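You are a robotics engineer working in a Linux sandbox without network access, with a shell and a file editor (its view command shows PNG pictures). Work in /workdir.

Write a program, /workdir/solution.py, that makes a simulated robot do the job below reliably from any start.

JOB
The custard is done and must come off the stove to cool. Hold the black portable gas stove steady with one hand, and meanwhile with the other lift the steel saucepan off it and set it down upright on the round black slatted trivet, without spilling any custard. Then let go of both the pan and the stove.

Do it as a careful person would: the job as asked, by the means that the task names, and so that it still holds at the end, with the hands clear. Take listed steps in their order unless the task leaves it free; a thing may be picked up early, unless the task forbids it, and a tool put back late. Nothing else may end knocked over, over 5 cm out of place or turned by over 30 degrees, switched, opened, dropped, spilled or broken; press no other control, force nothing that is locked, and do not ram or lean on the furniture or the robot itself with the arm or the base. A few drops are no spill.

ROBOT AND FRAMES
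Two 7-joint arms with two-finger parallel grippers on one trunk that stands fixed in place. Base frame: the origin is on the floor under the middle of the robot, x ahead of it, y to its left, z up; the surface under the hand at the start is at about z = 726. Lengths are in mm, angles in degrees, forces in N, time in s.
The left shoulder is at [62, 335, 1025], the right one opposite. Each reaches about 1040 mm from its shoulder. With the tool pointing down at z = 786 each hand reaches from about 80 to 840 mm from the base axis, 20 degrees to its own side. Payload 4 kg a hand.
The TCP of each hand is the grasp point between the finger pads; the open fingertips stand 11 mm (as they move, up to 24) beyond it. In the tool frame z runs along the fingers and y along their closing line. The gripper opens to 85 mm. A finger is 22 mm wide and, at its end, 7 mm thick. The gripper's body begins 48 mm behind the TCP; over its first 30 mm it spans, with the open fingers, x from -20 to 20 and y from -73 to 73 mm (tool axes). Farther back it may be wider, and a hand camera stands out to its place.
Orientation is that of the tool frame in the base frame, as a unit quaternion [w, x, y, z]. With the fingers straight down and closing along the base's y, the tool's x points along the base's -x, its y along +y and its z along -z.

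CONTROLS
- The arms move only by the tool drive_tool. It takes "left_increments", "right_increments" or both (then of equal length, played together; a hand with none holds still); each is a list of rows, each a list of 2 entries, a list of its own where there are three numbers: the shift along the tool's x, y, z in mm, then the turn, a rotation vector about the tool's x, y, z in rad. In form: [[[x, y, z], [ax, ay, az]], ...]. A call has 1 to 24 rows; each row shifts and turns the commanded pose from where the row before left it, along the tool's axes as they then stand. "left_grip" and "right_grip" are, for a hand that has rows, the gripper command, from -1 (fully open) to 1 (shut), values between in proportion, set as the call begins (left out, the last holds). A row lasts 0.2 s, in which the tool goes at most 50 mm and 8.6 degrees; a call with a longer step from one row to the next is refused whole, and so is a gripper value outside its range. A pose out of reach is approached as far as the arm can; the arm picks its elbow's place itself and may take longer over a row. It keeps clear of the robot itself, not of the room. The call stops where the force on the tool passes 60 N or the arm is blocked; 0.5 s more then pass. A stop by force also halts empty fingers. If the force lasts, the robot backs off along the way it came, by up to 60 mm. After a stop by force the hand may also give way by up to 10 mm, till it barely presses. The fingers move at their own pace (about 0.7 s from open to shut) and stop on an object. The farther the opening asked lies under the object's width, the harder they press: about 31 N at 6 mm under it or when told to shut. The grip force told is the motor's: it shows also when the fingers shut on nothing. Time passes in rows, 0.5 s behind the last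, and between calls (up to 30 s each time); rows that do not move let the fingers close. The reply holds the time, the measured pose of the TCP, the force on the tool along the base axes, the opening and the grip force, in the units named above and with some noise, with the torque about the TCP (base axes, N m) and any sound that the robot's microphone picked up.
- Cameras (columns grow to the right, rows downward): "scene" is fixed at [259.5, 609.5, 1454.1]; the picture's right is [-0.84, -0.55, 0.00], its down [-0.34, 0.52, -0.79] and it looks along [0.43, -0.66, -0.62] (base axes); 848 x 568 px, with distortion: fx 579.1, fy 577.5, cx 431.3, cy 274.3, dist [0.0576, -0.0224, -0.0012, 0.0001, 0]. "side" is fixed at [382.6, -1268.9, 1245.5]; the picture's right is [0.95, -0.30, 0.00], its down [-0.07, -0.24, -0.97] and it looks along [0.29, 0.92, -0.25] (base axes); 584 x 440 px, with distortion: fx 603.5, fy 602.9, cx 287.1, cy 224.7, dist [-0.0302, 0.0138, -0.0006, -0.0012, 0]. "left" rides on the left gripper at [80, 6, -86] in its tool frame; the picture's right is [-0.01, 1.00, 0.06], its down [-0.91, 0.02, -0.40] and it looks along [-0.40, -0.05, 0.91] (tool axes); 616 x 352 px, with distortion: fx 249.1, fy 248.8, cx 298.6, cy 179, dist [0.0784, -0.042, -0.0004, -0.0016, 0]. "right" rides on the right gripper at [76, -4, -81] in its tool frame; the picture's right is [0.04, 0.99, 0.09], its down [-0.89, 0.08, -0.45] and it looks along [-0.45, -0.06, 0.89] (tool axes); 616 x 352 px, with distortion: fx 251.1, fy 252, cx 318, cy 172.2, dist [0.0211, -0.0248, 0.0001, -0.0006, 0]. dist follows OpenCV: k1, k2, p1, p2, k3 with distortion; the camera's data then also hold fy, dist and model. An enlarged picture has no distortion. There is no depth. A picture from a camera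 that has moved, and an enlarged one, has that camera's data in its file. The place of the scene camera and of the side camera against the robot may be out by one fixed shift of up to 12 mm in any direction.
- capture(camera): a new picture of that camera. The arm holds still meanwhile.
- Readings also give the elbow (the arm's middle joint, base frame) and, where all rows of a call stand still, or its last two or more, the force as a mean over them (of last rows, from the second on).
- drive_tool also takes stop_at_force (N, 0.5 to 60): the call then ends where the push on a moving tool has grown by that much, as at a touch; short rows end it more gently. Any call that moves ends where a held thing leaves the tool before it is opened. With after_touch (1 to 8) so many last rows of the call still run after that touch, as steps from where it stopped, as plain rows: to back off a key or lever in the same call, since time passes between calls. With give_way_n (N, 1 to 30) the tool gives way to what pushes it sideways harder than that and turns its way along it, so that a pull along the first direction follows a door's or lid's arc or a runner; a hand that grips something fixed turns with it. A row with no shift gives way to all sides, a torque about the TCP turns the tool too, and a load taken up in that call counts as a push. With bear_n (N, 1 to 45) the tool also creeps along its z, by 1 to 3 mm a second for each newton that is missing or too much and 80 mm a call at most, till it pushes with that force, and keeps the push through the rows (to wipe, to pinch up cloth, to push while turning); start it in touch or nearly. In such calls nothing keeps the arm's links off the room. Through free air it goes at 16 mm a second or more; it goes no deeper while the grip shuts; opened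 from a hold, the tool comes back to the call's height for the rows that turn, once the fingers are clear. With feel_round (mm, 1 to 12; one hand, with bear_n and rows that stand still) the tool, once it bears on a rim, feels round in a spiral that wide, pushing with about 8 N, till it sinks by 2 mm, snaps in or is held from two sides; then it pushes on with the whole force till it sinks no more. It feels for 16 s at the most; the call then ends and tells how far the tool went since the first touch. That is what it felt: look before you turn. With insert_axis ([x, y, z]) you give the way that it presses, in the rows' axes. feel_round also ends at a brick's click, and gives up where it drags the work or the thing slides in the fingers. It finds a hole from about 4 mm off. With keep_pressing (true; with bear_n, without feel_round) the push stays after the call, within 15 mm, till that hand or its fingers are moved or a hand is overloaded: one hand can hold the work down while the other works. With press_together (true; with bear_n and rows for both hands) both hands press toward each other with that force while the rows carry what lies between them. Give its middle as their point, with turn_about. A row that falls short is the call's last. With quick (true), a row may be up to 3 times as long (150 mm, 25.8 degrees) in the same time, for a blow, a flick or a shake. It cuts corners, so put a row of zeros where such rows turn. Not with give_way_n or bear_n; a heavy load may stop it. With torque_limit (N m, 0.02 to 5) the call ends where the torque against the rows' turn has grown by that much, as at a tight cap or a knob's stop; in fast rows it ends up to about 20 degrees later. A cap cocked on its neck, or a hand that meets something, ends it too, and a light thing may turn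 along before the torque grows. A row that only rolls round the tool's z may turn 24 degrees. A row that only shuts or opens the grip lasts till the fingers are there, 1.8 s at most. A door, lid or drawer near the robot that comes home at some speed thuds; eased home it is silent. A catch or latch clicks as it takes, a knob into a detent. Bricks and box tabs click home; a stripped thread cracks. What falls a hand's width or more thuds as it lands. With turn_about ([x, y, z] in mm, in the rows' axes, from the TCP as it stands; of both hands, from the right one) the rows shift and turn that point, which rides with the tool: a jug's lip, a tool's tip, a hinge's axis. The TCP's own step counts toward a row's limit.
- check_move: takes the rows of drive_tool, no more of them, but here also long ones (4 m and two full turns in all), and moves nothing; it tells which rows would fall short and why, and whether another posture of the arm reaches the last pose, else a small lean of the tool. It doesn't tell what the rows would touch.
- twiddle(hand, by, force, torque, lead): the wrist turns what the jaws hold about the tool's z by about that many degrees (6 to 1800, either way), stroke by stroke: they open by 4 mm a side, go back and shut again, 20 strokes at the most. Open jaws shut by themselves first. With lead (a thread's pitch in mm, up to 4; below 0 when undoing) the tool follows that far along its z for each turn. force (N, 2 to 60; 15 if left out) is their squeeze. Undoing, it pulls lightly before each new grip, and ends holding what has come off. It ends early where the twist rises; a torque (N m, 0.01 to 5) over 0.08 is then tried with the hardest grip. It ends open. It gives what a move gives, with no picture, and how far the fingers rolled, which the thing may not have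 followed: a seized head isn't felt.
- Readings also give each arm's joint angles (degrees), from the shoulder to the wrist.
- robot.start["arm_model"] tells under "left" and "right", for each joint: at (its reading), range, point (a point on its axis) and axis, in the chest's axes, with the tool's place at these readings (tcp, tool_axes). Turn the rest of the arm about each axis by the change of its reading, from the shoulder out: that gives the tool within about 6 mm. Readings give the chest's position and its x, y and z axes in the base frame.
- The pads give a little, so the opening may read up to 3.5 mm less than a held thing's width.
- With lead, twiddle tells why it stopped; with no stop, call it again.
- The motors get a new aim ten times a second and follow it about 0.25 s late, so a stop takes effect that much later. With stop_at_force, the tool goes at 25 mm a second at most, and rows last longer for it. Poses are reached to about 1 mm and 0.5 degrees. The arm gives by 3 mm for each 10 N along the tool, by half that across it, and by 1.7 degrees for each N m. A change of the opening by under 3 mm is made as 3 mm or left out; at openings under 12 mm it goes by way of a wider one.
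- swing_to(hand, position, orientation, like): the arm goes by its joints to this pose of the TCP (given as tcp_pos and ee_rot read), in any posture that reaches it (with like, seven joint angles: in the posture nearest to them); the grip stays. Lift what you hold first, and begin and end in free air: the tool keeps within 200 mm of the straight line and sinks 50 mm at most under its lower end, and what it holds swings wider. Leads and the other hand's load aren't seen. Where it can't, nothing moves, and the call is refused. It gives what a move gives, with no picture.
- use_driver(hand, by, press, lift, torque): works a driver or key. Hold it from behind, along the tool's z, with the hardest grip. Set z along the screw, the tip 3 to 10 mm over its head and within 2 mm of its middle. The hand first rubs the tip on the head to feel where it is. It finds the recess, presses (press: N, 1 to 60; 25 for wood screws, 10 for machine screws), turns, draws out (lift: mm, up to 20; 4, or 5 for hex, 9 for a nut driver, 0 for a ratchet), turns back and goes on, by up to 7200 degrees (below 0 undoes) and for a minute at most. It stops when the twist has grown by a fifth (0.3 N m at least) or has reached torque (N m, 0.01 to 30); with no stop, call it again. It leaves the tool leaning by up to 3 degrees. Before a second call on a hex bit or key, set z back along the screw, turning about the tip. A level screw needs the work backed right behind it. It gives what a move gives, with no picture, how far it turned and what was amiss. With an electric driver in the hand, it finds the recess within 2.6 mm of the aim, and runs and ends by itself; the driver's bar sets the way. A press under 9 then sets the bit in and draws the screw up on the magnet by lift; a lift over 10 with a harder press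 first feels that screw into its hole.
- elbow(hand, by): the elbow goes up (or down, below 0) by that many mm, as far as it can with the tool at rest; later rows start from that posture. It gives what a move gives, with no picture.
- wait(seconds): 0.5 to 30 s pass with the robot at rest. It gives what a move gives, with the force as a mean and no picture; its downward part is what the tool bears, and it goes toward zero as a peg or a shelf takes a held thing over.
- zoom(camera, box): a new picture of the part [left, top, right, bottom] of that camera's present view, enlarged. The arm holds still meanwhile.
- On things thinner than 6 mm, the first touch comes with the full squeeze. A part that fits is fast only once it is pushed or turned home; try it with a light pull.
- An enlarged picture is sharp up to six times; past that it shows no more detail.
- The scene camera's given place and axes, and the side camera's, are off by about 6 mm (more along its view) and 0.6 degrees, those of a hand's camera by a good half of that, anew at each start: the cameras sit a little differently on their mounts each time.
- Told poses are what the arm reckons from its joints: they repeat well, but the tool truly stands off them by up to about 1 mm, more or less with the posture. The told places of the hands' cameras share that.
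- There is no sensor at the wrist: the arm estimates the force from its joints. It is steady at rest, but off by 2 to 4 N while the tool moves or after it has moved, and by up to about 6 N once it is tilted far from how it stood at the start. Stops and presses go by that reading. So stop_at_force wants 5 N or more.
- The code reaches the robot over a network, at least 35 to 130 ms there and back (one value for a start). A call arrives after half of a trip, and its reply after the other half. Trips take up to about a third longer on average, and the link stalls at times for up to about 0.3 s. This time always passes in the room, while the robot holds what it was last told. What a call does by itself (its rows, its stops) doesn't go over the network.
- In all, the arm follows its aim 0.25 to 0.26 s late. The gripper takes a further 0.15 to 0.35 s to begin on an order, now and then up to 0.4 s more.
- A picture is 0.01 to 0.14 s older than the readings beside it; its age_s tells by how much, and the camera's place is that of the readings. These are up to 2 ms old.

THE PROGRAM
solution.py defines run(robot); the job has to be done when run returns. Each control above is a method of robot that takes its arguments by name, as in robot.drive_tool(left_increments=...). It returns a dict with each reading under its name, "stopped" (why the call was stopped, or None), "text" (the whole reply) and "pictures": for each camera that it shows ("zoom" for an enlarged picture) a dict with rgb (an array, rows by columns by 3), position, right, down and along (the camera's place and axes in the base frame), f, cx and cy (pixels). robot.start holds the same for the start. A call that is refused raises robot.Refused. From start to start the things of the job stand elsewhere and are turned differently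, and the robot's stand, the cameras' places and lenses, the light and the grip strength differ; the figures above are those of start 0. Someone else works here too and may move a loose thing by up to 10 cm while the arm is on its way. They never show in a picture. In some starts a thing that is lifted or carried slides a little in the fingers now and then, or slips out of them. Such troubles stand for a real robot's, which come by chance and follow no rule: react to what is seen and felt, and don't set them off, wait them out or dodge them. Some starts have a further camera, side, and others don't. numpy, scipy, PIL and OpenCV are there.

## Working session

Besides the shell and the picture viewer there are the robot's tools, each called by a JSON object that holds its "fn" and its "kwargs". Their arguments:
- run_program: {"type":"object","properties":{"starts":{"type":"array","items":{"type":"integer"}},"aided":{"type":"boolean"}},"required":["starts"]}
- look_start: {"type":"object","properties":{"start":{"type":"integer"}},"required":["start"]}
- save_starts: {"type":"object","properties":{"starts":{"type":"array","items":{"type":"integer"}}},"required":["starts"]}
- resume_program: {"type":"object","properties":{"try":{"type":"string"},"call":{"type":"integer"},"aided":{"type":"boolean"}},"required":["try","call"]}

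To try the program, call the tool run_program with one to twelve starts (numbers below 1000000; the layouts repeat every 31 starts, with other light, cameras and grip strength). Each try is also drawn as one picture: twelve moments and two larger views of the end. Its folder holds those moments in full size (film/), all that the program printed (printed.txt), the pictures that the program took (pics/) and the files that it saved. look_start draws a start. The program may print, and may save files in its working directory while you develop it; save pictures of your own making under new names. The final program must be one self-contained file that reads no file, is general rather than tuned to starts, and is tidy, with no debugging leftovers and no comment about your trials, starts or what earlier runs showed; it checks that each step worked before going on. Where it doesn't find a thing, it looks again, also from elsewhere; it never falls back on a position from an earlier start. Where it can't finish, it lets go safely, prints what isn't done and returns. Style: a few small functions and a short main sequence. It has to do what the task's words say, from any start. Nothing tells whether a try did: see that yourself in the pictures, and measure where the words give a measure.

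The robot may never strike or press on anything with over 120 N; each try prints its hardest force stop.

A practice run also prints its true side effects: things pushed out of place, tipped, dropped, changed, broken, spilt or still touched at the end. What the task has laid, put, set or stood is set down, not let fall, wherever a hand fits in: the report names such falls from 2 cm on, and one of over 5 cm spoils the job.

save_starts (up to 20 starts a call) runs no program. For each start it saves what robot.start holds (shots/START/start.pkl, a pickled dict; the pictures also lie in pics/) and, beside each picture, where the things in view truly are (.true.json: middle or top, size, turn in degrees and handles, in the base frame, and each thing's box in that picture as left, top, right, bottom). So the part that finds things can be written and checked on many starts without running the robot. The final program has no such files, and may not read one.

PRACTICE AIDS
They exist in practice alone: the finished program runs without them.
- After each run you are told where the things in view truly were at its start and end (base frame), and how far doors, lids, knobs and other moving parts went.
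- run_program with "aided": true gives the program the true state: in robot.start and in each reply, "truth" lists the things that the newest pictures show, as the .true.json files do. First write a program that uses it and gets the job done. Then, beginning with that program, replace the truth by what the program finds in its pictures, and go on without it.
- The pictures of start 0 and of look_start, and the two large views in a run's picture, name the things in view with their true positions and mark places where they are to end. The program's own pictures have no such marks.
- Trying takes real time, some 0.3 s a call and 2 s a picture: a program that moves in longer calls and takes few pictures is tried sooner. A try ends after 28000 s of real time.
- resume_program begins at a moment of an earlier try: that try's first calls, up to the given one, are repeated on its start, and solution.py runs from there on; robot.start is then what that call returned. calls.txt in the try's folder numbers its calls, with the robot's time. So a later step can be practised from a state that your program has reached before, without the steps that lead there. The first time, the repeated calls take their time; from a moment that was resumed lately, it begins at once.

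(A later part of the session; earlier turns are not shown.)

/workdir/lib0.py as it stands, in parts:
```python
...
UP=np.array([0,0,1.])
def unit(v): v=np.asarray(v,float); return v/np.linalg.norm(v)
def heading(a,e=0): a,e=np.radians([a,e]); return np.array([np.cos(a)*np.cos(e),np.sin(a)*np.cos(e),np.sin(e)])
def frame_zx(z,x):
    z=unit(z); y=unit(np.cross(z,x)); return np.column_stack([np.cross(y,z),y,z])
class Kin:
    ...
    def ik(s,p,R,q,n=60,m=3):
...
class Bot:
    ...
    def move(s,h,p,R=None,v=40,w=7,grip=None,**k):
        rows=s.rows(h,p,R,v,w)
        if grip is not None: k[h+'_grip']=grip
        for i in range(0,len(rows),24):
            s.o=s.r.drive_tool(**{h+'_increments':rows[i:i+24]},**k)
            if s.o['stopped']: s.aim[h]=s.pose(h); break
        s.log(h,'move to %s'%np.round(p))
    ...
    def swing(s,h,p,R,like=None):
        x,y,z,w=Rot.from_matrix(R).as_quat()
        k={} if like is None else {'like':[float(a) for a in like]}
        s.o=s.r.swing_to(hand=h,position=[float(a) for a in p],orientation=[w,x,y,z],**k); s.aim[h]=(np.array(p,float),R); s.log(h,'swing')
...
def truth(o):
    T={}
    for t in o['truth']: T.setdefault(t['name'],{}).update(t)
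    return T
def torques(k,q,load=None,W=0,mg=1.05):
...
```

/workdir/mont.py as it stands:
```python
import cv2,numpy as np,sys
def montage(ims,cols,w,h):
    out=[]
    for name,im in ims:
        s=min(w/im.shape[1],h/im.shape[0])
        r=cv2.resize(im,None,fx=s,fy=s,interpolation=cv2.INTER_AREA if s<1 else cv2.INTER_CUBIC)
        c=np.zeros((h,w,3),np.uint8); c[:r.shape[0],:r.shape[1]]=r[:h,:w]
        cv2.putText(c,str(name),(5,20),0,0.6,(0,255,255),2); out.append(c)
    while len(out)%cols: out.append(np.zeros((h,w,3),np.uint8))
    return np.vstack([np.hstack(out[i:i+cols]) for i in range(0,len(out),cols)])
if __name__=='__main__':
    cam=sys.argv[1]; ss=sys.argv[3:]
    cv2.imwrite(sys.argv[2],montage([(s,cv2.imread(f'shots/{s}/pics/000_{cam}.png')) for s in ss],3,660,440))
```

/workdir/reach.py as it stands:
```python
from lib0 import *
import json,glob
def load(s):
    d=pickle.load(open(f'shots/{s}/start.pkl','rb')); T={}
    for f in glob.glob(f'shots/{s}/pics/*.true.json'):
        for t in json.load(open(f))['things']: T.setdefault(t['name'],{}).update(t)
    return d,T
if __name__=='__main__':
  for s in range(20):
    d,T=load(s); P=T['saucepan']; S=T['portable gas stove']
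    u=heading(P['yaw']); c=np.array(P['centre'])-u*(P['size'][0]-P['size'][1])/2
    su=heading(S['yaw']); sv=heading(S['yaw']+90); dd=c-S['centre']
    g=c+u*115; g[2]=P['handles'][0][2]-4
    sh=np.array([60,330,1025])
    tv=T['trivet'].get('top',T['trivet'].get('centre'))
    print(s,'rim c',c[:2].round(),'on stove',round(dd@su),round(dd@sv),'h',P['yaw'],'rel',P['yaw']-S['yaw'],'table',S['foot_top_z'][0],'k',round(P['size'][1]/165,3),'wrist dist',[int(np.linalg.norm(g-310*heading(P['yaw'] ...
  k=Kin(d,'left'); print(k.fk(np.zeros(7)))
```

```bash
cd /workdir; for d in runs/006*; do echo $d; cut -c1-200 $d/printed.txt|grep '[a-z]'; done; cat > zm.py <<'E'
from mont import *
import glob
d=sys.argv[1]; ids=[int(a) for a in sys.argv[2:]]
f=[x for x in sorted(glob.glob(d+'/pics/*.png')) if '/000_' not in x]
if ids: f=[f[i] for i in ids]
cols=3 if len(f)>4 else 2
cv2.imwrite('v/z.png',montage([(x.split('/')[-1],cv2.imread(x)) for x in f],cols,560,380))
E
python3 zm.py runs/006_start0 0 1 2 4 5 6
```

```text
runs/006_start0
swing      [-58.1  14.2 104.6] F [3.6, 7.8, 2.4] Tz 0.91 op 85.3 0.2 q [  4  84 -84  92 -10 -81 138] t2 23.6 32.6
move t     [-58.3  13.5   5.1] F [3.8, 8.4, 2.8] Tz 0.84 op 72.4 0.1 q [  5  93 -78  90   0 -82 132] t2 23.8 32.8
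move t     [-0.3 -0.5 -0. ] F [3.1, 9.4, 2.9] Tz 0.78 op 72.4 0.0 q [  7  93 -78  78  -1 -71 132] t2 25.8 35.9
   TRUTH {'name': 'saucepan', 'centre': [792.0, -147.0, 885.0], 'size': [317.0, 165.0, 105.0], 'yaw': 76.0, 'tilt': 0, 'foot_top_z': [833.0, 938.0], 'handles': [[811.0, -68.0, 923.0]]}
   TRUTH {'name': 'saucepan', 'centre': [792.0, -147.0, 885.0], 'size': [317.0, 165.0, 105.0], 'yaw': 76.0, 'tilt': 0, 'foot_top_z': [833.0, 938.0], 'handles': [[811.0, -68.0, 923.0]]}
move t     [-0.1  0.5 -0.1] F [3.7, 8.0, 3.5] Tz 0.95 op 72.4 0.1 q [  6  96 -82  78   2 -71 123] t2 25.7 35.7
grip -     [ 0.  -0.  -0.4] F [4.2, 9.4, 2.9] Tz 1.66 op 47.2 14.9 q [  6  96 -82  78   3 -71 123] t2 25.8 35.8
move t BLK [ 0.5 -0.   1. ] F [2.4, 8.5, -2.0] Tz 1.17 op 46.8 2.7 q [  6  95 -81  78   2 -71 124] t2 25.8 35.8
move t     [-13.    7.8   7.3] F [3.6, 9.0, -11.9] Tz 2.56 op 47.2 16.2 q [  5  94 -82  82  -1 -74 124] t2 25.2 34.9
move t     [-26.8  15.2  14.4] F [3.3, 9.2, -11.0] Tz 2.62 op 47.2 15.7 q [  4  94 -83  86   0 -76 123] t2 24.6 33.9
move t     [-39.5  22.2  15.5] F [3.7, 7.9, -10.6] Tz 2.74 op 47.2 15.8 q [  3  94 -82  89   0 -79 123] t2 24.0 33.1
   TRUTH {'name': 'saucepan', 'centre': [752.0, -125.0, 901.0], 'size': [317.0, 165.0, 105.0], 'yaw': 79.0, 'tilt': 5, 'foot_top_z': [839.0, 964.0], 'handles': [[771.0, -45.0, 938.0]]}
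move t     [-65.8  36.7  41.9] F [3.9, 8.4, -11.6] Tz 2.61 op 47.2 15.5 q [  1  92 -84  96  -3 -84 124] t2 22.9 31.5
move t     [-91.4  52.8 101.5] F [3.8, 9.2, -9.9] Tz 2.57 op 47.2 16.4 q [  0  86 -88 102  -9 -88 126] t2 21.8 29.9
   TRUTH {'name': 'saucepan', 'centre': [700.0, -94.0, 988.0], 'size': [317.0, 165.0, 105.0], 'yaw': 79.0, 'tilt': 5, 'foot_top_z': [924.0, 1052.0], 'handles': [[719.0, -14.0, 1024.0]]}
   TRUTH {'name': 'saucepan', 'centre': [700.0, -94.0, 988.0], 'size': [317.0, 165.0, 105.0], 'yaw': 79.0, 'tilt': 5, 'foot_top_z': [924.0, 1052.0], 'handles': [[719.0, -14.0, 1024.0]]}
move t     [-91.8  52.3  81.8] F [3.4, 7.6, -10.7] Tz 2.64 op 47.2 16.4 q [  0  88 -86 102  -7 -88 125] t2 21.9 29.9
wait       [-91.8  52.3  82.2] F [3.4, 8.7, -11.1] Tz 2.70 op 47.2 15.9 q [  0  88 -86 102  -7 -89 125] t2 21.9 29.9
   TRUTH {'name': 'saucepan', 'centre': [700.0, -95.0, 968.0], 'size': [317.0, 165.0, 105.0], 'yaw': 79.0, 'tilt': 5, 'foot_top_z': [905.0, 1032.0], 'handles': [[719.0, -15.0, 1004.0]]}
runs/006_start18
swing      [-44.7  39.8 105.4] F [0.9, -1.1, -0.1] Tz 0.14 op 85.3 0.0 q [  24   57   -6   73 -156   36 -141] t2 27.6 38.6
move t     [-45.   40.2   4.8] F [0.8, -2.1, -0.6] Tz 0.14 op 72.4 0.0 q [  25   66   -4   72 -159   45 -137] t2 28.3 39.3
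move t     [ 0.7  0.5 -0.6] F [-0.6, -1.2, 0.8] Tz 0.07 op 72.4 0.0 q [  26   74   -4   54 -156   34 -142] t2 30.4 42.3
   TRUTH {'name': 'saucepan', 'centre': [825.0, -229.0, 892.0], 'size': [319.0, 167.0, 106.0], 'yaw': 48.0, 'tilt': 0, 'foot_top_z': [839.0, 945.0], 'handles': [[879.0, -167.0, 930.0]]}
   TRUTH {'name': 'saucepan', 'centre': [825.0, -229.0, 892.0], 'size': [319.0, 167.0, 106.0], 'yaw': 48.0, 'tilt': 0, 'foot_top_z': [839.0, 945.0], 'handles': [[879.0, -167.0, 930.0]]}
move t     [ 0.3 -0.4 -0.4] F [1.4, -1.5, 0.3] Tz 0.21 op 72.4 0.0 q [  24   74  -10   54 -155   33 -150] t2 30.4 42.1
grip -     [ 0.5 -0.2 -0.1] F [0.1, -3.0, 0.2] Tz 0.94 op 47.2 15.9 q [  25   74   -9   54 -157   34 -148] t2 30.4 42.2
move t     [-0.7 -0.3  1.7] F [0.5, -0.2, -5.2] Tz 0.32 op 49.0 4.6 q [  24   74  -10   54 -156   33 -148] t2 30.3 42.1
move t     [-12.1   8.5   0.4] F [3.2, -0.8, -6.7] Tz 1.14 op 48.2 15.6 q [  24   72  -10   59 -158   36 -146] t2 29.8 41.4
move t     [-25.7  15.2   5.3] F [0.3, -2.1, -7.3] Tz 1.14 op 47.5 17.5 q [  24   70   -8   64 -159   39 -146] t2 29.3 40.6
move t BLK [-38.3  25.5   4.3] F [1.4, -0.7, -1.4] Tz 0.99 op 46.8 18.0 q [  24   68   -9   69 -160   41 -145] t2 28.7 39.8
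move t     [-50.1  33.4   2.2] F [2.5, -0.2, -2.5] Tz 1.43 op 44.6 32.2 q [  24   66   -9   73 -161   43 -143] t2 28.2 39.1
move t BLK [-51.2  33.    6.9] F [-0.5, -1.2, -6.9] Tz 0.80 op 46.4 14.4 q [  23   66   -9   73 -160   43 -143] t2 28.1 39.0
move t     [-77.4  50.1   3.2] F [1.0, -1.5, -10.3] Tz 1.36 op 47.2 16.8 q [  21   64  -11   81 -161   47 -143] t2 27.0 37.4
move t     [-89.5  57.6   2.9] F [2.1, -3.1, -10.7] Tz 1.57 op 47.2 16.8 q [  21   63  -11   84 -162   50 -142] t2 26.5 36.7
move t BLK [-104.3   68.   -21.4] F [-0.4, -1.8, -8.3] Tz 1.24 op 47.2 19.3 q [  22   63   -9   88 -162   52 -143] t2 26.0 36.0
   TRUTH {'name': 'saucepan', 'centre': [717.0, -168.0, 871.0], 'size': [319.0, 167.0, 106.0], 'yaw': 57.0, 'tilt': 7, 'foot_top_z': [806.0, 937.0], 'handles': [[766.0, -101.0, 908.0]]}
move t BLK [-131.9   83.4  -14. ] F [0.2, 0.5, -13.4] Tz 1.49 op 47.2 20.0 q [  22   59   -7   95 -162   54 -143] t2 24.9 34.4
move t     [-153.4   97.   102.8] F [1.9, -1.5, -13.6] Tz 1.94 op 47.2 19.8 q [  23   46   -6  102 -162   52 -145] t2 22.9 32.3
   TRUTH {'name': 'saucepan', 'centre': [670.0, -139.0, 994.0], 'size': [319.0, 167.0, 106.0], 'yaw': 56.0, 'tilt': 4, 'foot_top_z': [934.0, 1053.0], 'handles': [[717.0, -73.0, 1032.0]]}
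   TRUTH {'name': 'saucepan', 'centre': [670.0, -139.0, 993.0], 'size': [319.0, 167.0, 106.0], 'yaw': 56.0, 'tilt': 4, 'foot_top_z': [934.0, 1053.0], 'handles': [[717.0, -72.0, 1032.0]]}
move t     [-153.3   96.6   83. ] F [0.5, -1.6, -12.9] Tz 1.92 op 47.2 19.4 q [  23   48   -6  102 -162   55 -144] t2 23.2 32.5
wait       [-153.1   96.9   82.6] F [2.1, 0.0, -12.5] Tz 2.00 op 47.2 19.4 q [  23   48   -6  102 -162   55 -145] t2 23.2 32.5
   TRUTH {'name': 'saucepan', 'centre': [670.0, -139.0, 973.0], 'size': [319.0, 167.0, 106.0], 'yaw': 56.0, 'tilt': 4, 'foot_top_z': [914.0, 1033.0], 'handles': [[717.0, -73.0, 1012.0]]}
```

View /workdir/v/z.png

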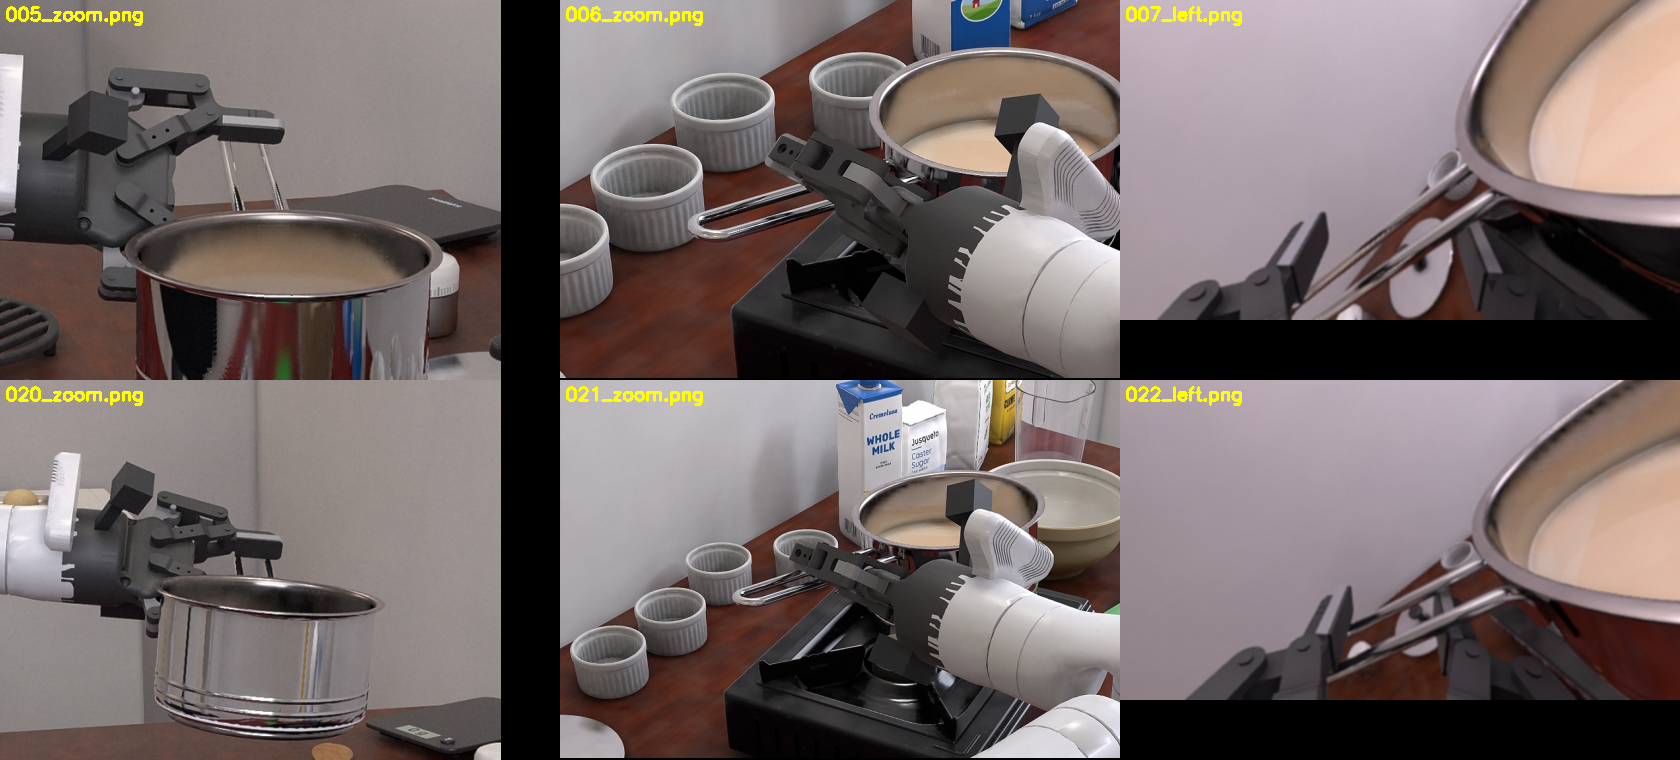

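```bash
cd /workdir; cat > srs.py <<'E'
from reach import *
np.set_printoptions(precision=1,suppress=True,linewidth=200)
def Ry(a): return Rot.from_rotvec(np.outer(a,[0,1,0])).as_matrix()
def Rz(a): return Rot.from_rotvec(np.outer(a,[0,0,1])).as_matrix()
def srs(sh,p,R,sw,flip=False):
    sw=np.radians(np.atleast_1d(sw)); w=p-309.5*R[:,2]; d=w-sh; L=np.linalg.norm(d); d/=L
    if L>733: return None
    a=(L*L+420.8**2-314.4**2)/(2*L); r=np.sqrt(420.8**2-a*a)
    left=unit(np.cross(UP,d)); up=np.cross(d,left)
    e=a*d+r*(np.outer(np.cos(sw),up)+np.outer(np.sin(sw),left))
    q1=-np.arctan2(e[:,1],e[:,0]); q2=np.arccos(e[:,2]/420.8); M=Rz(-q1)@Ry(q2)
    f=np.einsum('nji,nj->ni',M,d*L-e)/314.4
    q3=np.arctan2(f[:,1],f[:,0]); q4=np.arccos(f[:,2]); M=M@Rz(q3)@Ry(q4)
    W=M.transpose(0,2,1)@R@np.diag([-1,-1,1]); s=1 if flip else -1
    q6=s*np.arccos(W[:,2,2]); q5=np.arctan2(s*W[:,1,2],s*W[:,0,2]); q7=np.arctan2(s*W[:,2,1],-s*W[:,2,0])
    return np.degrees(np.column_stack([q1,q2,q3,q4,q5,q6,q7]))
def fork(h,th,pitch=0):
    a=heading(h,8); n=heading(h,98); z=heading(h-90); th=np.radians(th)
    return Rot.from_rotvec(a*np.radians(pitch)).as_matrix()@frame_zx(z,-a*np.cos(th)+n*np.sin(th))
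if __name__=='__main__':
  sh=np.array([60,330,1024.8])
  for s in (0,1,2,6,9,12,13,17,18,19):
    d,T=load(s); k=Kin(d,'left'); P=T['saucepan']; h=P['yaw']; u=heading(h); c=np.array(P['centre'])-u*(P['size'][0]-P['size'][1])/2
    for r in (138,185):
      out=[]
      for hh in (h,60,75,90,105,120):
        g=c+heading(hh)*r; g[2]=P['handles'][0][2]+(r-155)*.14; R=fork(hh,58,3)
        o=[]
        for sws in (range(0,111,10),range(-110,1,10)):
            Q=srs(sh,g,R,list(sws))
            if Q is None: o.append('--'); continue
            ts=[]
            for q in Q:
                q,e=k.ik(g,R,q); t=torques(k,q,c,13); ts.append((t[1] if e<1 else 99,abs(t[4])))
            i=np.argmin([t[0] for t in ts]); o.append('%.1f(%d,%.1f)'%(ts[i][0],list(sws)[i],ts[i][1]) if sws[0]==0 else '%.1f'%ts[i][0])
        out.append('%d: '%hh+' '.join(o))
      print(s,r,' | '.join(out))
E
python3 srs.py
```

```text
0 138 76: 35.5(100,6.2) 33.1 | 60: 35.2(100,3.5) 36.2 | 75: 35.5(100,6.1) 33.2 | 90: 37.0(100,7.3) 31.9 | 105: 39.0(110,7.5) 32.8 | 120: 40.1(0,6.4) 36.8
0 185 76: 34.1(100,5.8) 32.8 | 60: 34.6(100,2.4) 36.8 | 75: 34.1(100,5.7) 33.1 | 90: 35.2(100,7.3) 30.5 | 105: 37.0(110,7.6) 30.3 | 120: 38.5(0,5.6) 32.9
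1 138 80: 34.1(100,5.9) 32.5 | 60: 34.4(100,1.8) 36.9 | 75: 33.9(100,5.1) 33.5 | 90: 35.0(110,6.8) 31.0 | 105: 36.8(110,7.4) 30.6 | 120: 38.6(0,5.1) 32.7
1 185 80: 32.8(100,5.4) 32.6 | 60: 34.5(100,0.4) 37.9 | 75: 32.9(100,4.3) 33.8 | 90: 33.3(100,6.8) 30.4 | 105: 34.9(110,7.5) 28.8 | 120: 37.1(0,4.2) 29.7
2 138 27: 39.2(100,6.1) 41.0 | 60: 30.7(100,2.6) 33.6 | 75: 30.5(110,5.4) 30.0 | 90: 31.8(110,7.1) 27.4 | 105: 33.9(110,7.5) 26.7 | 120: 36.4(0,4.2) 28.7
2 185 27: -- -- | 60: 30.7(100,1.2) 34.7 | 75: 29.4(110,4.7) 30.5 | 90: 30.1(110,7.0) 27.0 | 105: 32.0(110,7.6) 25.0 | 120: 34.9(0,3.4) 25.9
6 138 57: 36.7(100,2.6) 37.9 | 60: 36.5(100,3.3) 37.3 | 75: 36.8(100,6.0) 34.5 | 90: 38.2(100,7.2) 33.3 | 105: 39.9(0,4.8) 34.5 | 120: 41.1(0,6.9) 39.2
6 185 57: 36.3(90,1.5) 38.6 | 60: 35.9(90,2.4) 37.8 | 75: 35.3(100,5.6) 34.2 | 90: 36.4(100,7.2) 31.8 | 105: 38.2(100,7.7) 31.8 | 120: 39.5(0,6.0) 34.8
9 138 45: 29.6(100,1.2) 35.0 | 60: 27.3(110,2.4) 31.2 | 75: 27.1(110,5.6) 27.5 | 90: 28.7(110,7.2) 24.4 | 105: 30.9(110,7.3) 23.1 | 120: 33.6(0,3.2) 24.4
9 185 45: 30.9(100,2.8) 36.5 | 60: 27.3(100,1.4) 32.4 | 75: 26.1(110,4.8) 28.3 | 90: 27.0(110,7.1) 24.4 | 105: 29.1(110,7.5) 21.9 | 120: 32.2(0,2.4) 22.0
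12 138 72: 35.4(100,4.1) 35.7 | 60: 36.2(100,1.3) 38.4 | 75: 35.4(100,4.7) 35.0 | 90: 36.3(100,6.7) 32.7 | 105: 38.1(110,7.4) 32.3 | 120: 39.7(0,5.3) 34.7
12 185 72: 34.6(100,3.2) 36.1 | 60: 36.3(90,0.0) 39.4 | 75: 34.4(100,3.9) 35.4 | 90: 34.7(100,6.5) 32.0 | 105: 36.2(110,7.5) 30.4 | 120: 38.2(0,4.5) 31.5
13 138 86: 38.2(110,6.8) 34.0 | 60: 37.1(100,3.1) 37.7 | 75: 37.2(100,5.8) 35.0 | 90: 38.6(110,7.0) 33.9 | 105: 40.4(0,4.8) 35.3 | 120: -- --
13 185 86: 36.4(100,6.8) 32.7 | 60: 36.5(100,2.0) 38.3 | 75: 35.8(100,5.4) 34.6 | 90: 36.8(110,7.0) 32.3 | 105: 38.6(110,7.6) 32.4 | 120: 39.9(0,6.0) 35.7
17 138 87: 35.1(100,6.7) 31.8 | 60: 34.8(100,1.9) 37.1 | 75: 34.3(100,5.2) 33.8 | 90: 35.4(100,7.0) 31.4 | 105: 37.3(100,7.5) 31.1 | 120: 38.9(0,5.3) 33.3
17 185 87: 33.5(100,6.5) 31.3 | 60: 34.8(90,0.7) 38.1 | 75: 33.2(100,4.4) 34.1 | 90: 33.7(100,6.8) 30.8 | 105: 35.4(100,7.6) 29.2 | 120: 37.3(0,4.5) 30.2
18 138 48: 39.1(90,0.5) 41.0 | 60: 38.0(100,3.5) 38.3 | 75: 38.4(100,6.0) 35.8 | 90: 39.8(100,7.1) 35.1 | 105: 41.2(0,5.4) 37.1 | 120: -- --
18 185 48: 39.3(90,0.9) 41.8 | 60: 37.3(100,2.5) 38.6 | 75: 36.9(100,5.7) 35.2 | 90: 38.0(100,7.2) 33.3 | 105: 39.7(0,4.5) 33.9 | 120: 40.8(0,6.7) 37.9
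19 138 84: 37.7(100,6.0) 35.1 | 60: 38.0(100,1.3) 39.7 | 75: 37.3(100,4.7) 36.5 | 90: 38.2(100,6.6) 34.5 | 105: 39.9(110,7.3) 34.7 | 120: 41.1(0,6.0) 37.8
19 185 84: 36.2(100,5.7) 34.6 | 60: 38.0(90,0.1) 40.5 | 75: 36.2(100,4.0) 36.6 | 90: 36.5(100,6.5) 33.5 | 105: 38.0(110,7.4) 32.4 | 120: 39.6(0,5.1) 34.1
```

```bash
cd /workdir; python3 - <<'E'
from reach import *
np.set_printoptions(precision=3,suppress=True,linewidth=200)
for s in range(20):
    d,T=load(s); p=d['pictures']['left']; r=d['pictures']['right']
    print(s,p['f'],p.get('model'),p.get('dist'),(p['position']-d['left_tcp_pos']).round(),p['along'].round(2),'|',r['f'],r.get('model'),'|',d['pictures']['scene'].get('model'),d['pictures']['side'].get('model'),d['pictures']['side']['position'].round())
E
cat > e2.py <<'E'
def ray_px(p,X):
    d=np.array(X)-p['position']; x,y,z=d@p['right'],d@p['down'],d@p['along']
    if p.get('model')=='fisheye':
        r=np.hypot(x,y); t=np.arctan2(r,z); s=t*(1+p['dist'][0]*t*t)/r
    else: s=1/z
    return np.array([p['cx']+p['f']*x*s,p['cy']+p['f']*y*s])
def run(robot):
    b=Bot(robot); T=truth(robot.start); P=T['saucepan']; b.log=lambda h,t:print(h,b.o['time'],np.round(b.o[h+'_joint angles']),b.o['stopped'])
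    h=P['yaw']; u=heading(h); c=np.array(P['centre'])-u*(P['size'][0]-P['size'][1])/2; c[2]+=40
    out={'start':robot.start,'T':T}
    def look(hand,cam,az,pitch):
        R=frame_zx(heading(az,-pitch),heading(az,90-pitch)); p=np.array(cam)-R@[80,0,-85]
        k=Kin(robot.start,hand); q,e=k.ik(p,R,[0,25,0,70,0,45,0]); print(q.round(),e)
        b.swing(hand,p,R,like=q)
        o=robot.capture(camera=hand)
        for t in o['truth']: T.setdefault(t['name'],{}).update(t)
        return o['pictures'][hand]
    def zoom(cam,p,X,r):
        uv=ray_px(p,X); hh=r*p['f']/np.linalg.norm(X-p['position']); H,W=p['rgb'].shape[:2]
        o=robot.zoom(camera=cam,box=[int(max(0,uv[0]-hh*W/H)),int(max(0,uv[1]-hh)),int(min(W,uv[0]+hh*W/H)),int(min(H,uv[1]+hh))])
        for t in o['truth']: T.setdefault(t['name'],{}).update(t)
        return o['pictures']['zoom']
    out['A']=look('left',[480,380,1280],0,68)
    out['C']=look('right',[680,-330,1250],0,55)
    out['Cz']=zoom('right',out['C'],np.array(T['portable gas stove']['centre'])+UP*70,210)
    out['S']=robot.capture(camera='scene')['pictures']['scene']
    out['B']=look('left',[720,60,1250],-10,50)
    out['Bz']=zoom('left',out['B'],c+u*60,140)
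    a=heading(h,8); H=np.array(P['handles'][0]); g=H
    n=heading(h,98); th=np.radians(45); R=frame_zx(heading(h-90),-a*np.cos(th)+n*np.sin(th))
    k=Kin(robot.start,'left'); p=g-R[:,2]*60+UP*130; q,e=k.ik(p,R,[20,50,0,90,0,-50,40]); b.swing('left',p,R,like=q)
    out['D']=robot.capture(camera='left')['pictures']['left']
    pickle.dump(out,open('views.pkl','wb'))
    print(' '*1500)
E
cat lib0.py e2.py > solution.py
```

```text
0 249.1 radial [ 0.078 -0.042 -0.    -0.002  0.   ] [-80.   6.  85.] [ 0.4  -0.05 -0.91] | 251.1 radial | radial radial [  383. -1269.  1246.]
1 179.1 radial [ 0.013  0.014  0.    -0.     0.   ] [-79.  -1.  84.] [ 0.46  0.04 -0.89] | 150.2 radial | radial radial [ 402. 1313. 1496.]
2 147.1 radial [ 0.078 -0.008  0.001 -0.     0.   ] [-82.   6.  86.] [ 0.48  0.06 -0.88] | 183.1 radial | radial radial [ 820.  944. 1059.]
3 247.4 radial [ 0.077 -0.04  -0.001  0.     0.   ] [-85.  -5.  84.] [ 0.44 -0.04 -0.9 ] | 156.0 radial | radial radial [ 441. 1074. 1096.]
4 175.1 radial [ 0.04  -0.011  0.001 -0.001  0.   ] [-83.   5.  84.] [ 0.41  0.06 -0.91] | 160.8 radial | radial radial [ 838. 1357. 1153.]
5 224.3 radial [ 0.018 -0.016  0.     0.001  0.   ] [-81.   1.  84.] [ 0.36 -0.02 -0.93] | 160.4 radial | radial radial [ 818.  694. 1222.]
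6 136.8 radial [ 0.072 -0.003  0.    -0.001  0.   ] [-84.   2.  82.] [ 0.38 -0.05 -0.93] | 173.6 radial | radial radial [ 946. 1008. 1335.]
7 203.7 radial [ 0.02  -0.012  0.001 -0.001  0.   ] [-75.  -1.  80.] [ 0.46 -0.02 -0.89] | 175.6 radial | radial radial [ 609.  926. 1292.]
8 178.8 radial [ 0.023 -0.009 -0.     0.001  0.   ] [-81.   5.  79.] [ 0.36 -0.03 -0.93] | 175.2 radial | radial radial [1029.  782. 1081.]
9 158.3 radial [ 0.005 -0.     0.001 -0.001  0.   ] [-79.  -5.  81.] [ 0.47  0.06 -0.88] | 185.8 radial | radial radial [-287. 1068. 1174.]
10 223.9 radial [ 0.045 -0.023  0.002 -0.001  0.   ] [-78.   3.  85.] [ 0.42  0.03 -0.91] | 194.3 radial | radial radial [ 660. 1318. 1466.]
11 155.5 radial [ 0.083 -0.011 -0.001  0.001  0.   ] [-84.   1.  80.] [ 0.45  0.03 -0.89] | 144.8 radial | radial radial [ 156. -805. 1167.]
12 200.4 radial [ 0.077 -0.026 -0.001 -0.002  0.   ] [-77.  -3.  79.] [ 0.36  0.02 -0.93] | 196.2 radial | radial radial [ 980. 1209. 1136.]
13 166.6 radial [ 0.07  -0.01  -0.001 -0.001  0.   ] [-78.  -4.  84.] [ 0.44  0.06 -0.89] | 193.3 radial | radial radial [  381. -1008.  1208.]
14 136.2 radial [ 0.066 -0.005  0.001 -0.     0.   ] [-79.  -0.  81.] [ 0.44 -0.02 -0.9 ] | 159.2 radial | radial radial [ 602. 1330. 1362.]
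15 173.9 radial [ 0.083 -0.02  -0.     0.     0.   ] [-86.  -4.  86.] [ 0.38  0.06 -0.92] | 179.8 radial | radial radial [-142. 1359. 1398.]
16 212.5 radial [ 0.06  -0.023  0.     0.     0.   ] [-80.   4.  79.] [ 0.45 -0.03 -0.89] | 183.1 radial | radial radial [ 661.  934. 1266.]
17 148.6 radial [ 0.066 -0.011  0.001 -0.002  0.   ] [-82.  -6.  86.] [ 0.47 -0.   -0.88] | 161.3 radial | radial radial [ 117. -843. 1205.]
18 174.7 radial [ 0.037 -0.003 -0.001  0.001  0.   ] [-78.   3.  80.] [ 0.38  0.06 -0.92] | 169.3 radial | radial radial [ 166. -996. 1108.]
19 193.0 radial [ 0.074 -0.023  0.    -0.     0.   ] [-81.  -3.  82.] [ 0.39 -0.04 -0.92] | 175.9 radial | radial radial [  791. -1237.  1311.]
```

{"fn": "run_program", "kwargs": {"starts": [9,13], "aided": true}}

```text
start 9: the program ran to its end; ended at 26 s after 11 calls; force stops 0; side effects: none; picture: runs/007_start9/film.png
truly, at the start (base frame, mm): portable gas stove middle [787.0, -60.0, 751.0], turned -90.0 degrees; saucepan middle [801.0, 15.0, 860.0], turned 45.0 degrees; trivet top [422.0, 444.0, 721.0], turned 40.0 degrees; lid middle [638.0, 230.0, 920.0], turned 79.0 degrees; milk carton middle [638.0, 230.0, 813.0], turned 79.0 degrees; whisk middle [437.0, -502.0, 723.0], turned -91.0 degrees; spoon rest middle [594.0, -506.0, 718.0], turned -110.0 degrees; trivet middle [422.0, 444.0, 713.0], turned 40.0 degrees; dip dish middle [640.0, -688.0, 719.0], turned -128.0 degrees; lid middle [725.0, 503.0, 827.0], turned -124.0 degrees; washing-up liquid middle [783.0, 251.0, 809.0], turned -150.0 degrees
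truly, at the end (base frame, mm): portable gas stove middle [787.0, -60.0, 751.0], turned -90.0 degrees; saucepan middle [801.0, 15.0, 860.0], turned 45.0 degrees; trivet top [422.0, 444.0, 721.0], turned 40.0 degrees; lid middle [638.0, 230.0, 920.0], turned 79.0 degrees; washing-up liquid middle [783.0, 251.0, 809.0], turned -150.0 degrees; pan support tray middle [793.0, -29.0, 790.0], turned -90.0 degrees; milk carton middle [638.0, 230.0, 813.0], turned 79.0 degrees; cartridge lid middle [794.0, -203.0, 780.0], turned to -0.0 degrees (shut 0.0, open 100.0); saucepan lid middle [1043.0, 208.0, 725.0], turned -100.0 degrees; cartridge lever middle [639.0, -141.0, 767.0], slid to 0.0 (shut 0.0, open 22.0); gas cartridge middle [789.0, -191.0, 751.0], turned 90.0 degrees; gas knob middle [645.0, -192.0, 744.0], turned to 0.0 degrees (shut 0.0, open 160.0); ramekin middle [1084.0, -15.0, 725.0], turned 1.0 degrees; lid middle [725.0, 503.0, 827.0], turned -124.0 degrees; dial middle [1025.0, 399.0, 751.0], turned to 0.0 degrees (shut 0.0, open 355.0)
truly, parts that move: cartridge lid turns from 0 (shut) to 100 (open) degrees: -0 at the start, -0 to -0 on the way, -0 at the end; gas knob turns from 0 (shut) to 160 (open) degrees: 0 at the start, 0 to 0 on the way, 0 at the end; cartridge lever slides from 0 (shut) to 22 (open) mm: 0 at the start, 0 to 0 on the way, 0 at the end; dial turns from 0 (shut) to 355 (open) degrees: 0 at the start, 0 to 0 on the way, 0 at the end
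[-10.  -7.   1.  94.  -4.  71.  12.] 0.0046443705870812145
left 8.7 [-12.  -6.  -1.  94.  -4.  71.  12.] None
[-0. 16. -0. 82.  0. 47.  0.] 0.09625123355118746
right 16.6 [-2. 16. -2. 82.  1. 48. -1.] None
[ 28.  28.   2.  66.  13.  47. -22.] 0.2969701385247646
left 19.4 [ 28.  29.   3.  66.  13.  48. -22.] None
left 25.9 [ -1.  54.  -2.  87.  53. -63.  24.] None

start 13: the program ran to its end; ended at 25 s after 11 calls; force stops 0; side effects: none; picture: runs/007_start13/film.png
truly, at the start (base frame, mm): portable gas stove middle [788.0, -274.0, 755.0], turned -77.0 degrees; saucepan middle [793.0, -172.0, 864.0], turned 86.0 degrees; trivet top [505.0, 173.0, 726.0], turned 93.0 degrees; trivet middle [505.0, 173.0, 717.0], turned 93.0 degrees; cartridge lever middle [661.0, -385.0, 771.0], slid to 0.0 (shut 0.0, open 22.0); pan support tray middle [787.0, -242.0, 794.0], turned -77.0 degrees; gas knob middle [677.0, -434.0, 749.0], turned to 0.0 degrees (shut 0.0, open 160.0); lid middle [765.0, 79.0, 797.0], turned 39.0 degrees; vanilla jar middle [765.0, 79.0, 755.0], turned 39.0 degrees
truly, at the end (base frame, mm): portable gas stove middle [788.0, -274.0, 755.0], turned -77.0 degrees; saucepan middle [793.0, -172.0, 864.0], turned 86.0 degrees; trivet top [505.0, 173.0, 726.0], turned 93.0 degrees; lid middle [765.0, 79.0, 797.0], turned 39.0 degrees; pan support tray middle [787.0, -242.0, 794.0], turned -77.0 degrees; vanilla jar middle [765.0, 79.0, 755.0], turned 39.0 degrees; cartridge lever middle [661.0, -385.0, 771.0], slid to 0.0 (shut 0.0, open 22.0); cartridge lid middle [826.0, -412.0, 784.0], turned to -0.0 degrees (shut 0.0, open 100.0); gas knob middle [677.0, -434.0, 749.0], turned to 0.0 degrees (shut 0.0, open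 160.0); gas cartridge middle [818.0, -401.0, 755.0], turned 103.0 degrees; saucepan lid middle [1010.0, 54.0, 730.0], turned -63.0 degrees
truly, parts that move: cartridge lever slides from 0 (shut) to 22 (open) mm: 0 at the start, 0 to 0 on the way, 0 at the end; gas knob turns from 0 (shut) to 160 (open) degrees: 0 at the start, 0 to 0 on the way, 0 at the end; cartridge lid turns from 0 (shut) to 100 (open) degrees: -0 at the start, -0 to -0 on the way, -0 at the end
[-10.  -6.   1.  94.  -4.  71.  12.] 0.004583589012407315
left 7.2 [-11.  -6.   0.  94.  -4.  71.  12.] None
[-0. 16. -0. 82.  0. 47.  0.] 0.09569241261055866
right 15.2 [-2. 16. -3. 82.  1. 47. -0.] None
[ 28.  28.   2.  66.  13.  48. -22.] 0.2991290285449782
left 18.2 [ 29.  29.   3.  66.  12.  48. -22.] None
left 24.5 [ 53.  54.  11.  87. -53. -56.  78.] None
```

```bash
cd /workdir; ls runs/007_start9; head -8 runs/007_start9/printed.txt; python3 -c "
from mont import *
import glob
f=[x for x in sorted(glob.glob('runs/007*/pics/*.png')) if '/000_' not in x]
cv2.imwrite('v/z.png',montage([(x.split('/')[-1],cv2.imread(x)) for x in f],3,616,352))"
```

```text
calls.txt
film
film.png
pics
printed.txt
solution.py
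views.pkl
[-10.  -7.   1.  94.  -4.  71.  12.] 0.0046443705870812145
left 8.7 [-12.  -6.  -1.  94.  -4.  71.  12.] None
[-0. 16. -0. 82.  0. 47.  0.] 0.09625123355118746
right 16.6 [-2. 16. -2. 82.  1. 48. -1.] None
[ 28.  28.   2.  66.  13.  47. -22.] 0.2969701385247646
left 19.4 [ 28.  29.   3.  66.  13.  48. -22.] None
left 25.9 [ -1.  54.  -2.  87.  53. -63.  24.] None
                                                                                                                                                                                                                                                                                                                                                                                                                                                                                                                                                                                                                                                                                                                                                                                                                                                                                                                                                                                                                                                                                                                                                                                                                                                                                                                                                                                                                                                                                                                                                            
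```

View /workdir/v/z.png

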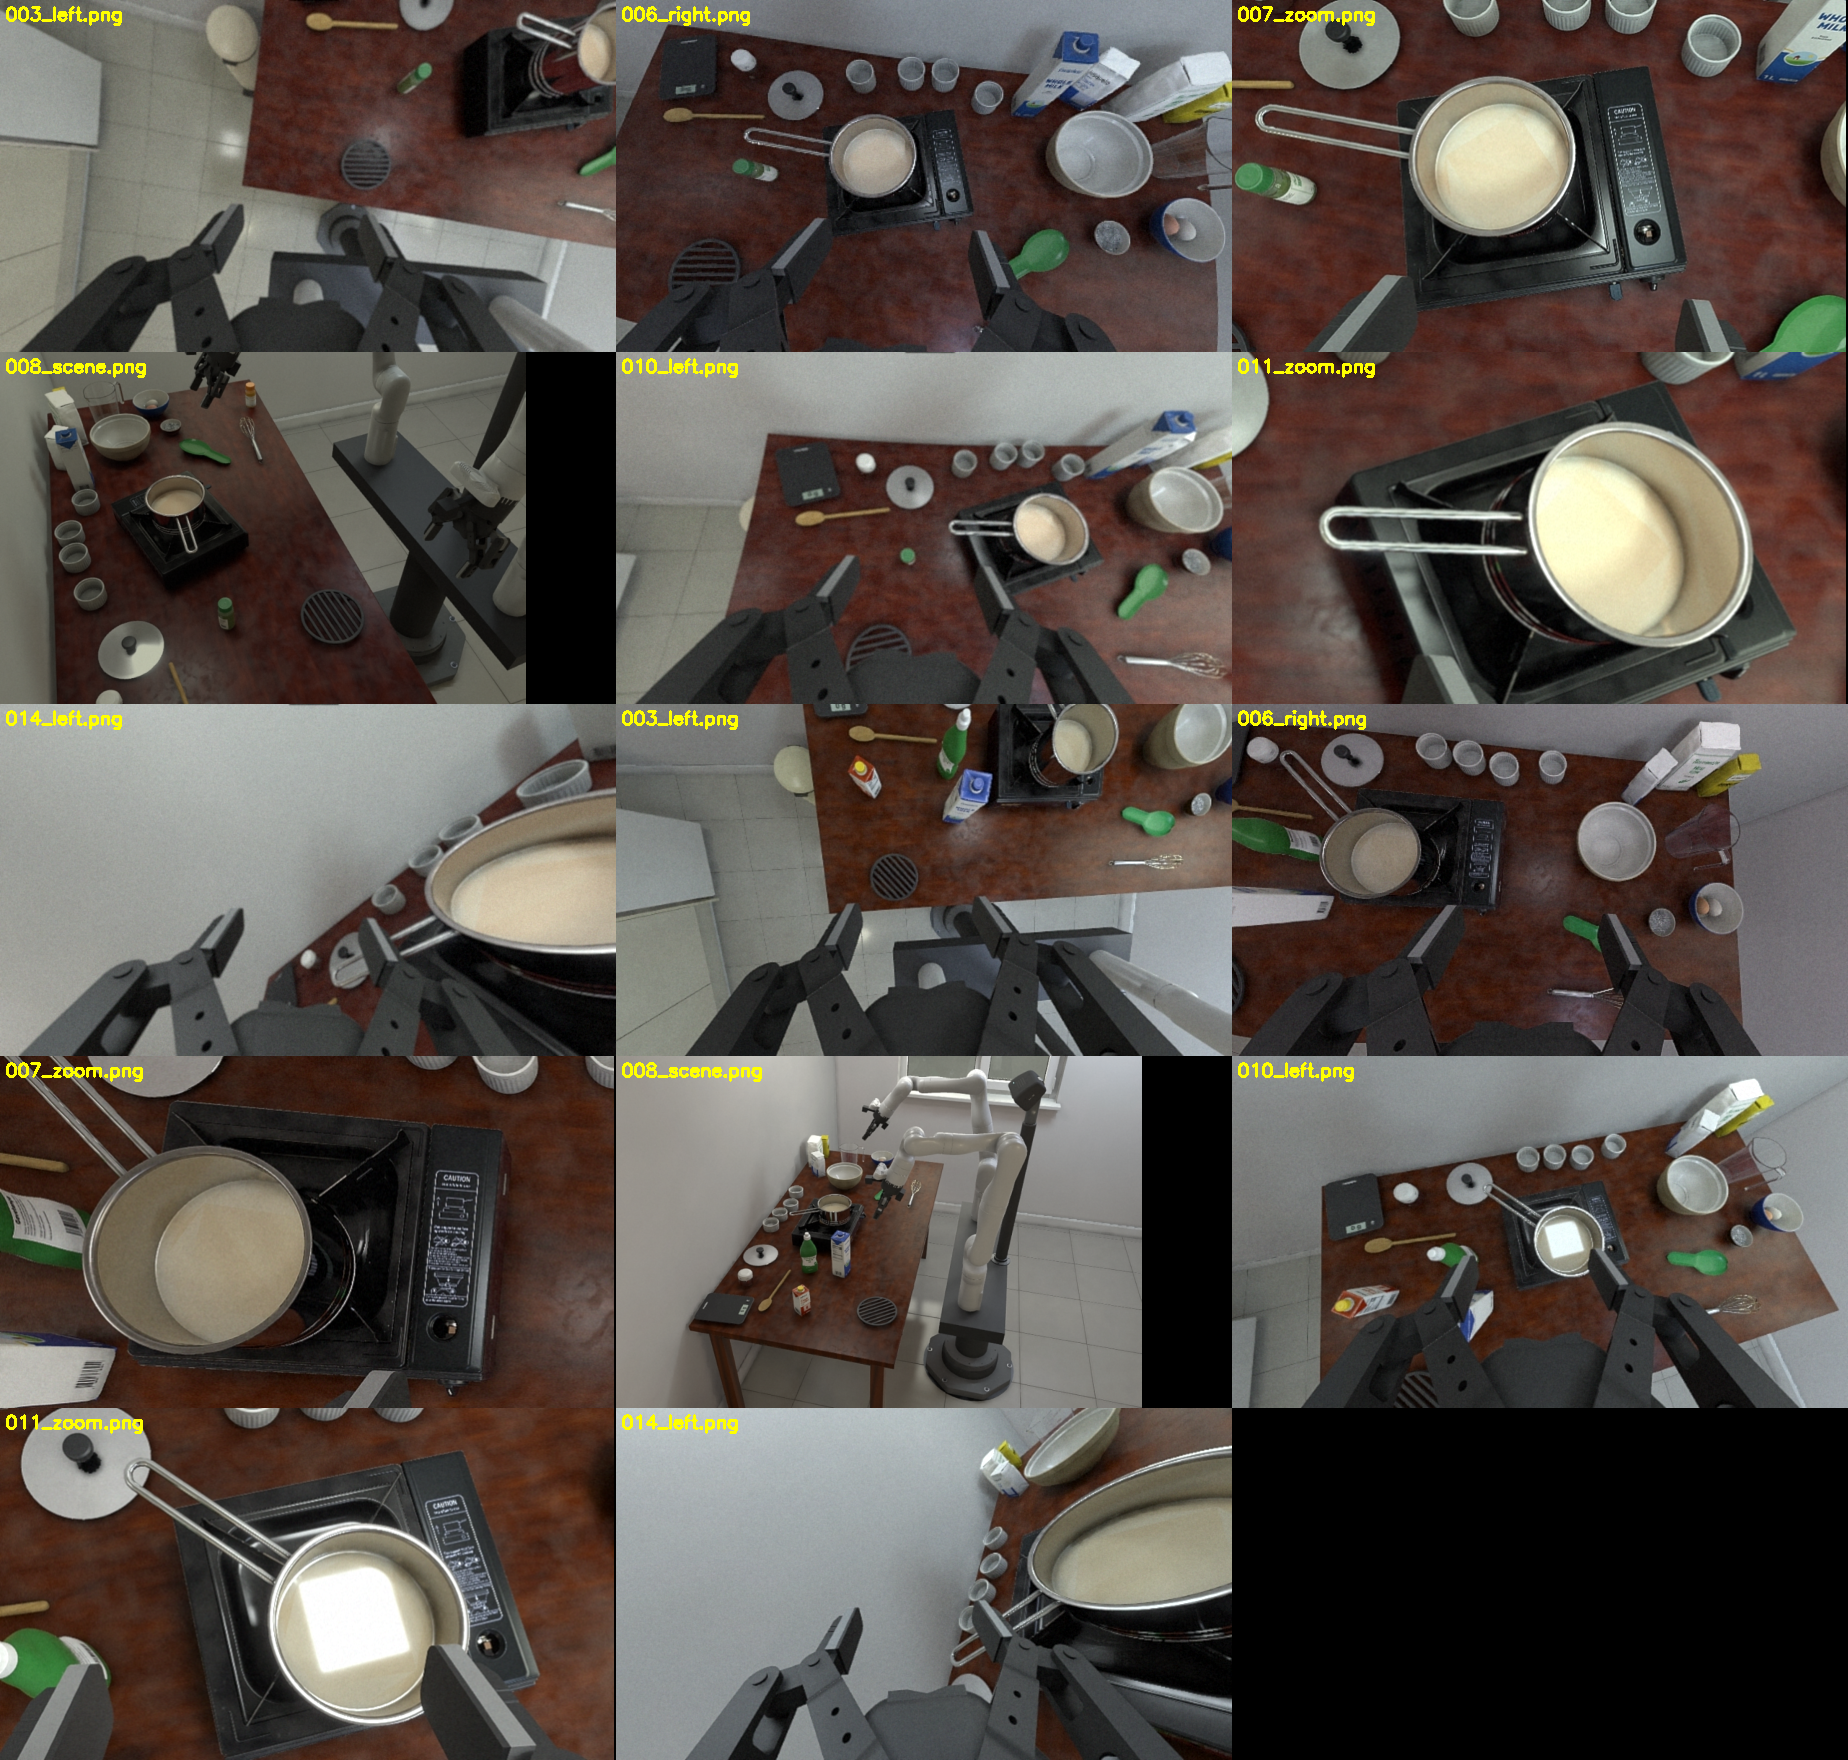

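```bash
cd /workdir; python3 - <<'E'
s=open('e2.py').read()
a=s.index("    out['A']"); 
s=s[:a]+'''    out['A']=look('left',[470,360,1290],0,62)
    out['Az']=zoom('left',out['A'],np.array([560,300,720]),300)
    out['C0']=look('right',[610,-240,1290],0,52)
    out['S']=robot.capture(camera='scene')['pictures']['scene']
    out['C']=look('right',c+[-160,-170,330],0,58)
    out['Cz']=zoom('right',out['C'],c+[-10,0,-60],215)
    out['B']=look('left',c+[-110,200,330],-20,50)
    out['Bz']=zoom('left',out['B'],c+[30,40,0],185)
    a=heading(h,8); H=np.array(P['handles'][0]); g=H
    n=heading(h,98); th=np.radians(45); R=frame_zx(heading(h-90),-a*np.cos(th)+n*np.sin(th))
    k=Kin(robot.start,'left'); p=g-R[:,2]*55+UP*130; q,e=k.ik(p,R,[20,50,0,90,0,-50,40]); b.swing('left',p,R,like=q)
    if abs(h-45)>1:
        b.move('left',p-UP*125,R)
        out['D']=robot.capture(camera='left')['pictures']['left']
    pickle.dump(out,open('views.pkl','wb'))
'''
s=s.replace("b.log=lambda h,t:print(h,b.o['time'],np.round(b.o[h+'_joint angles']),b.o['stopped'])","b.log=lambda h,t:None").replace("; print(q.round(),e)","")
open('e2.py','w').write(s)
E
cat lib0.py e2.py > solution.py
```

```text
(no output)
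```

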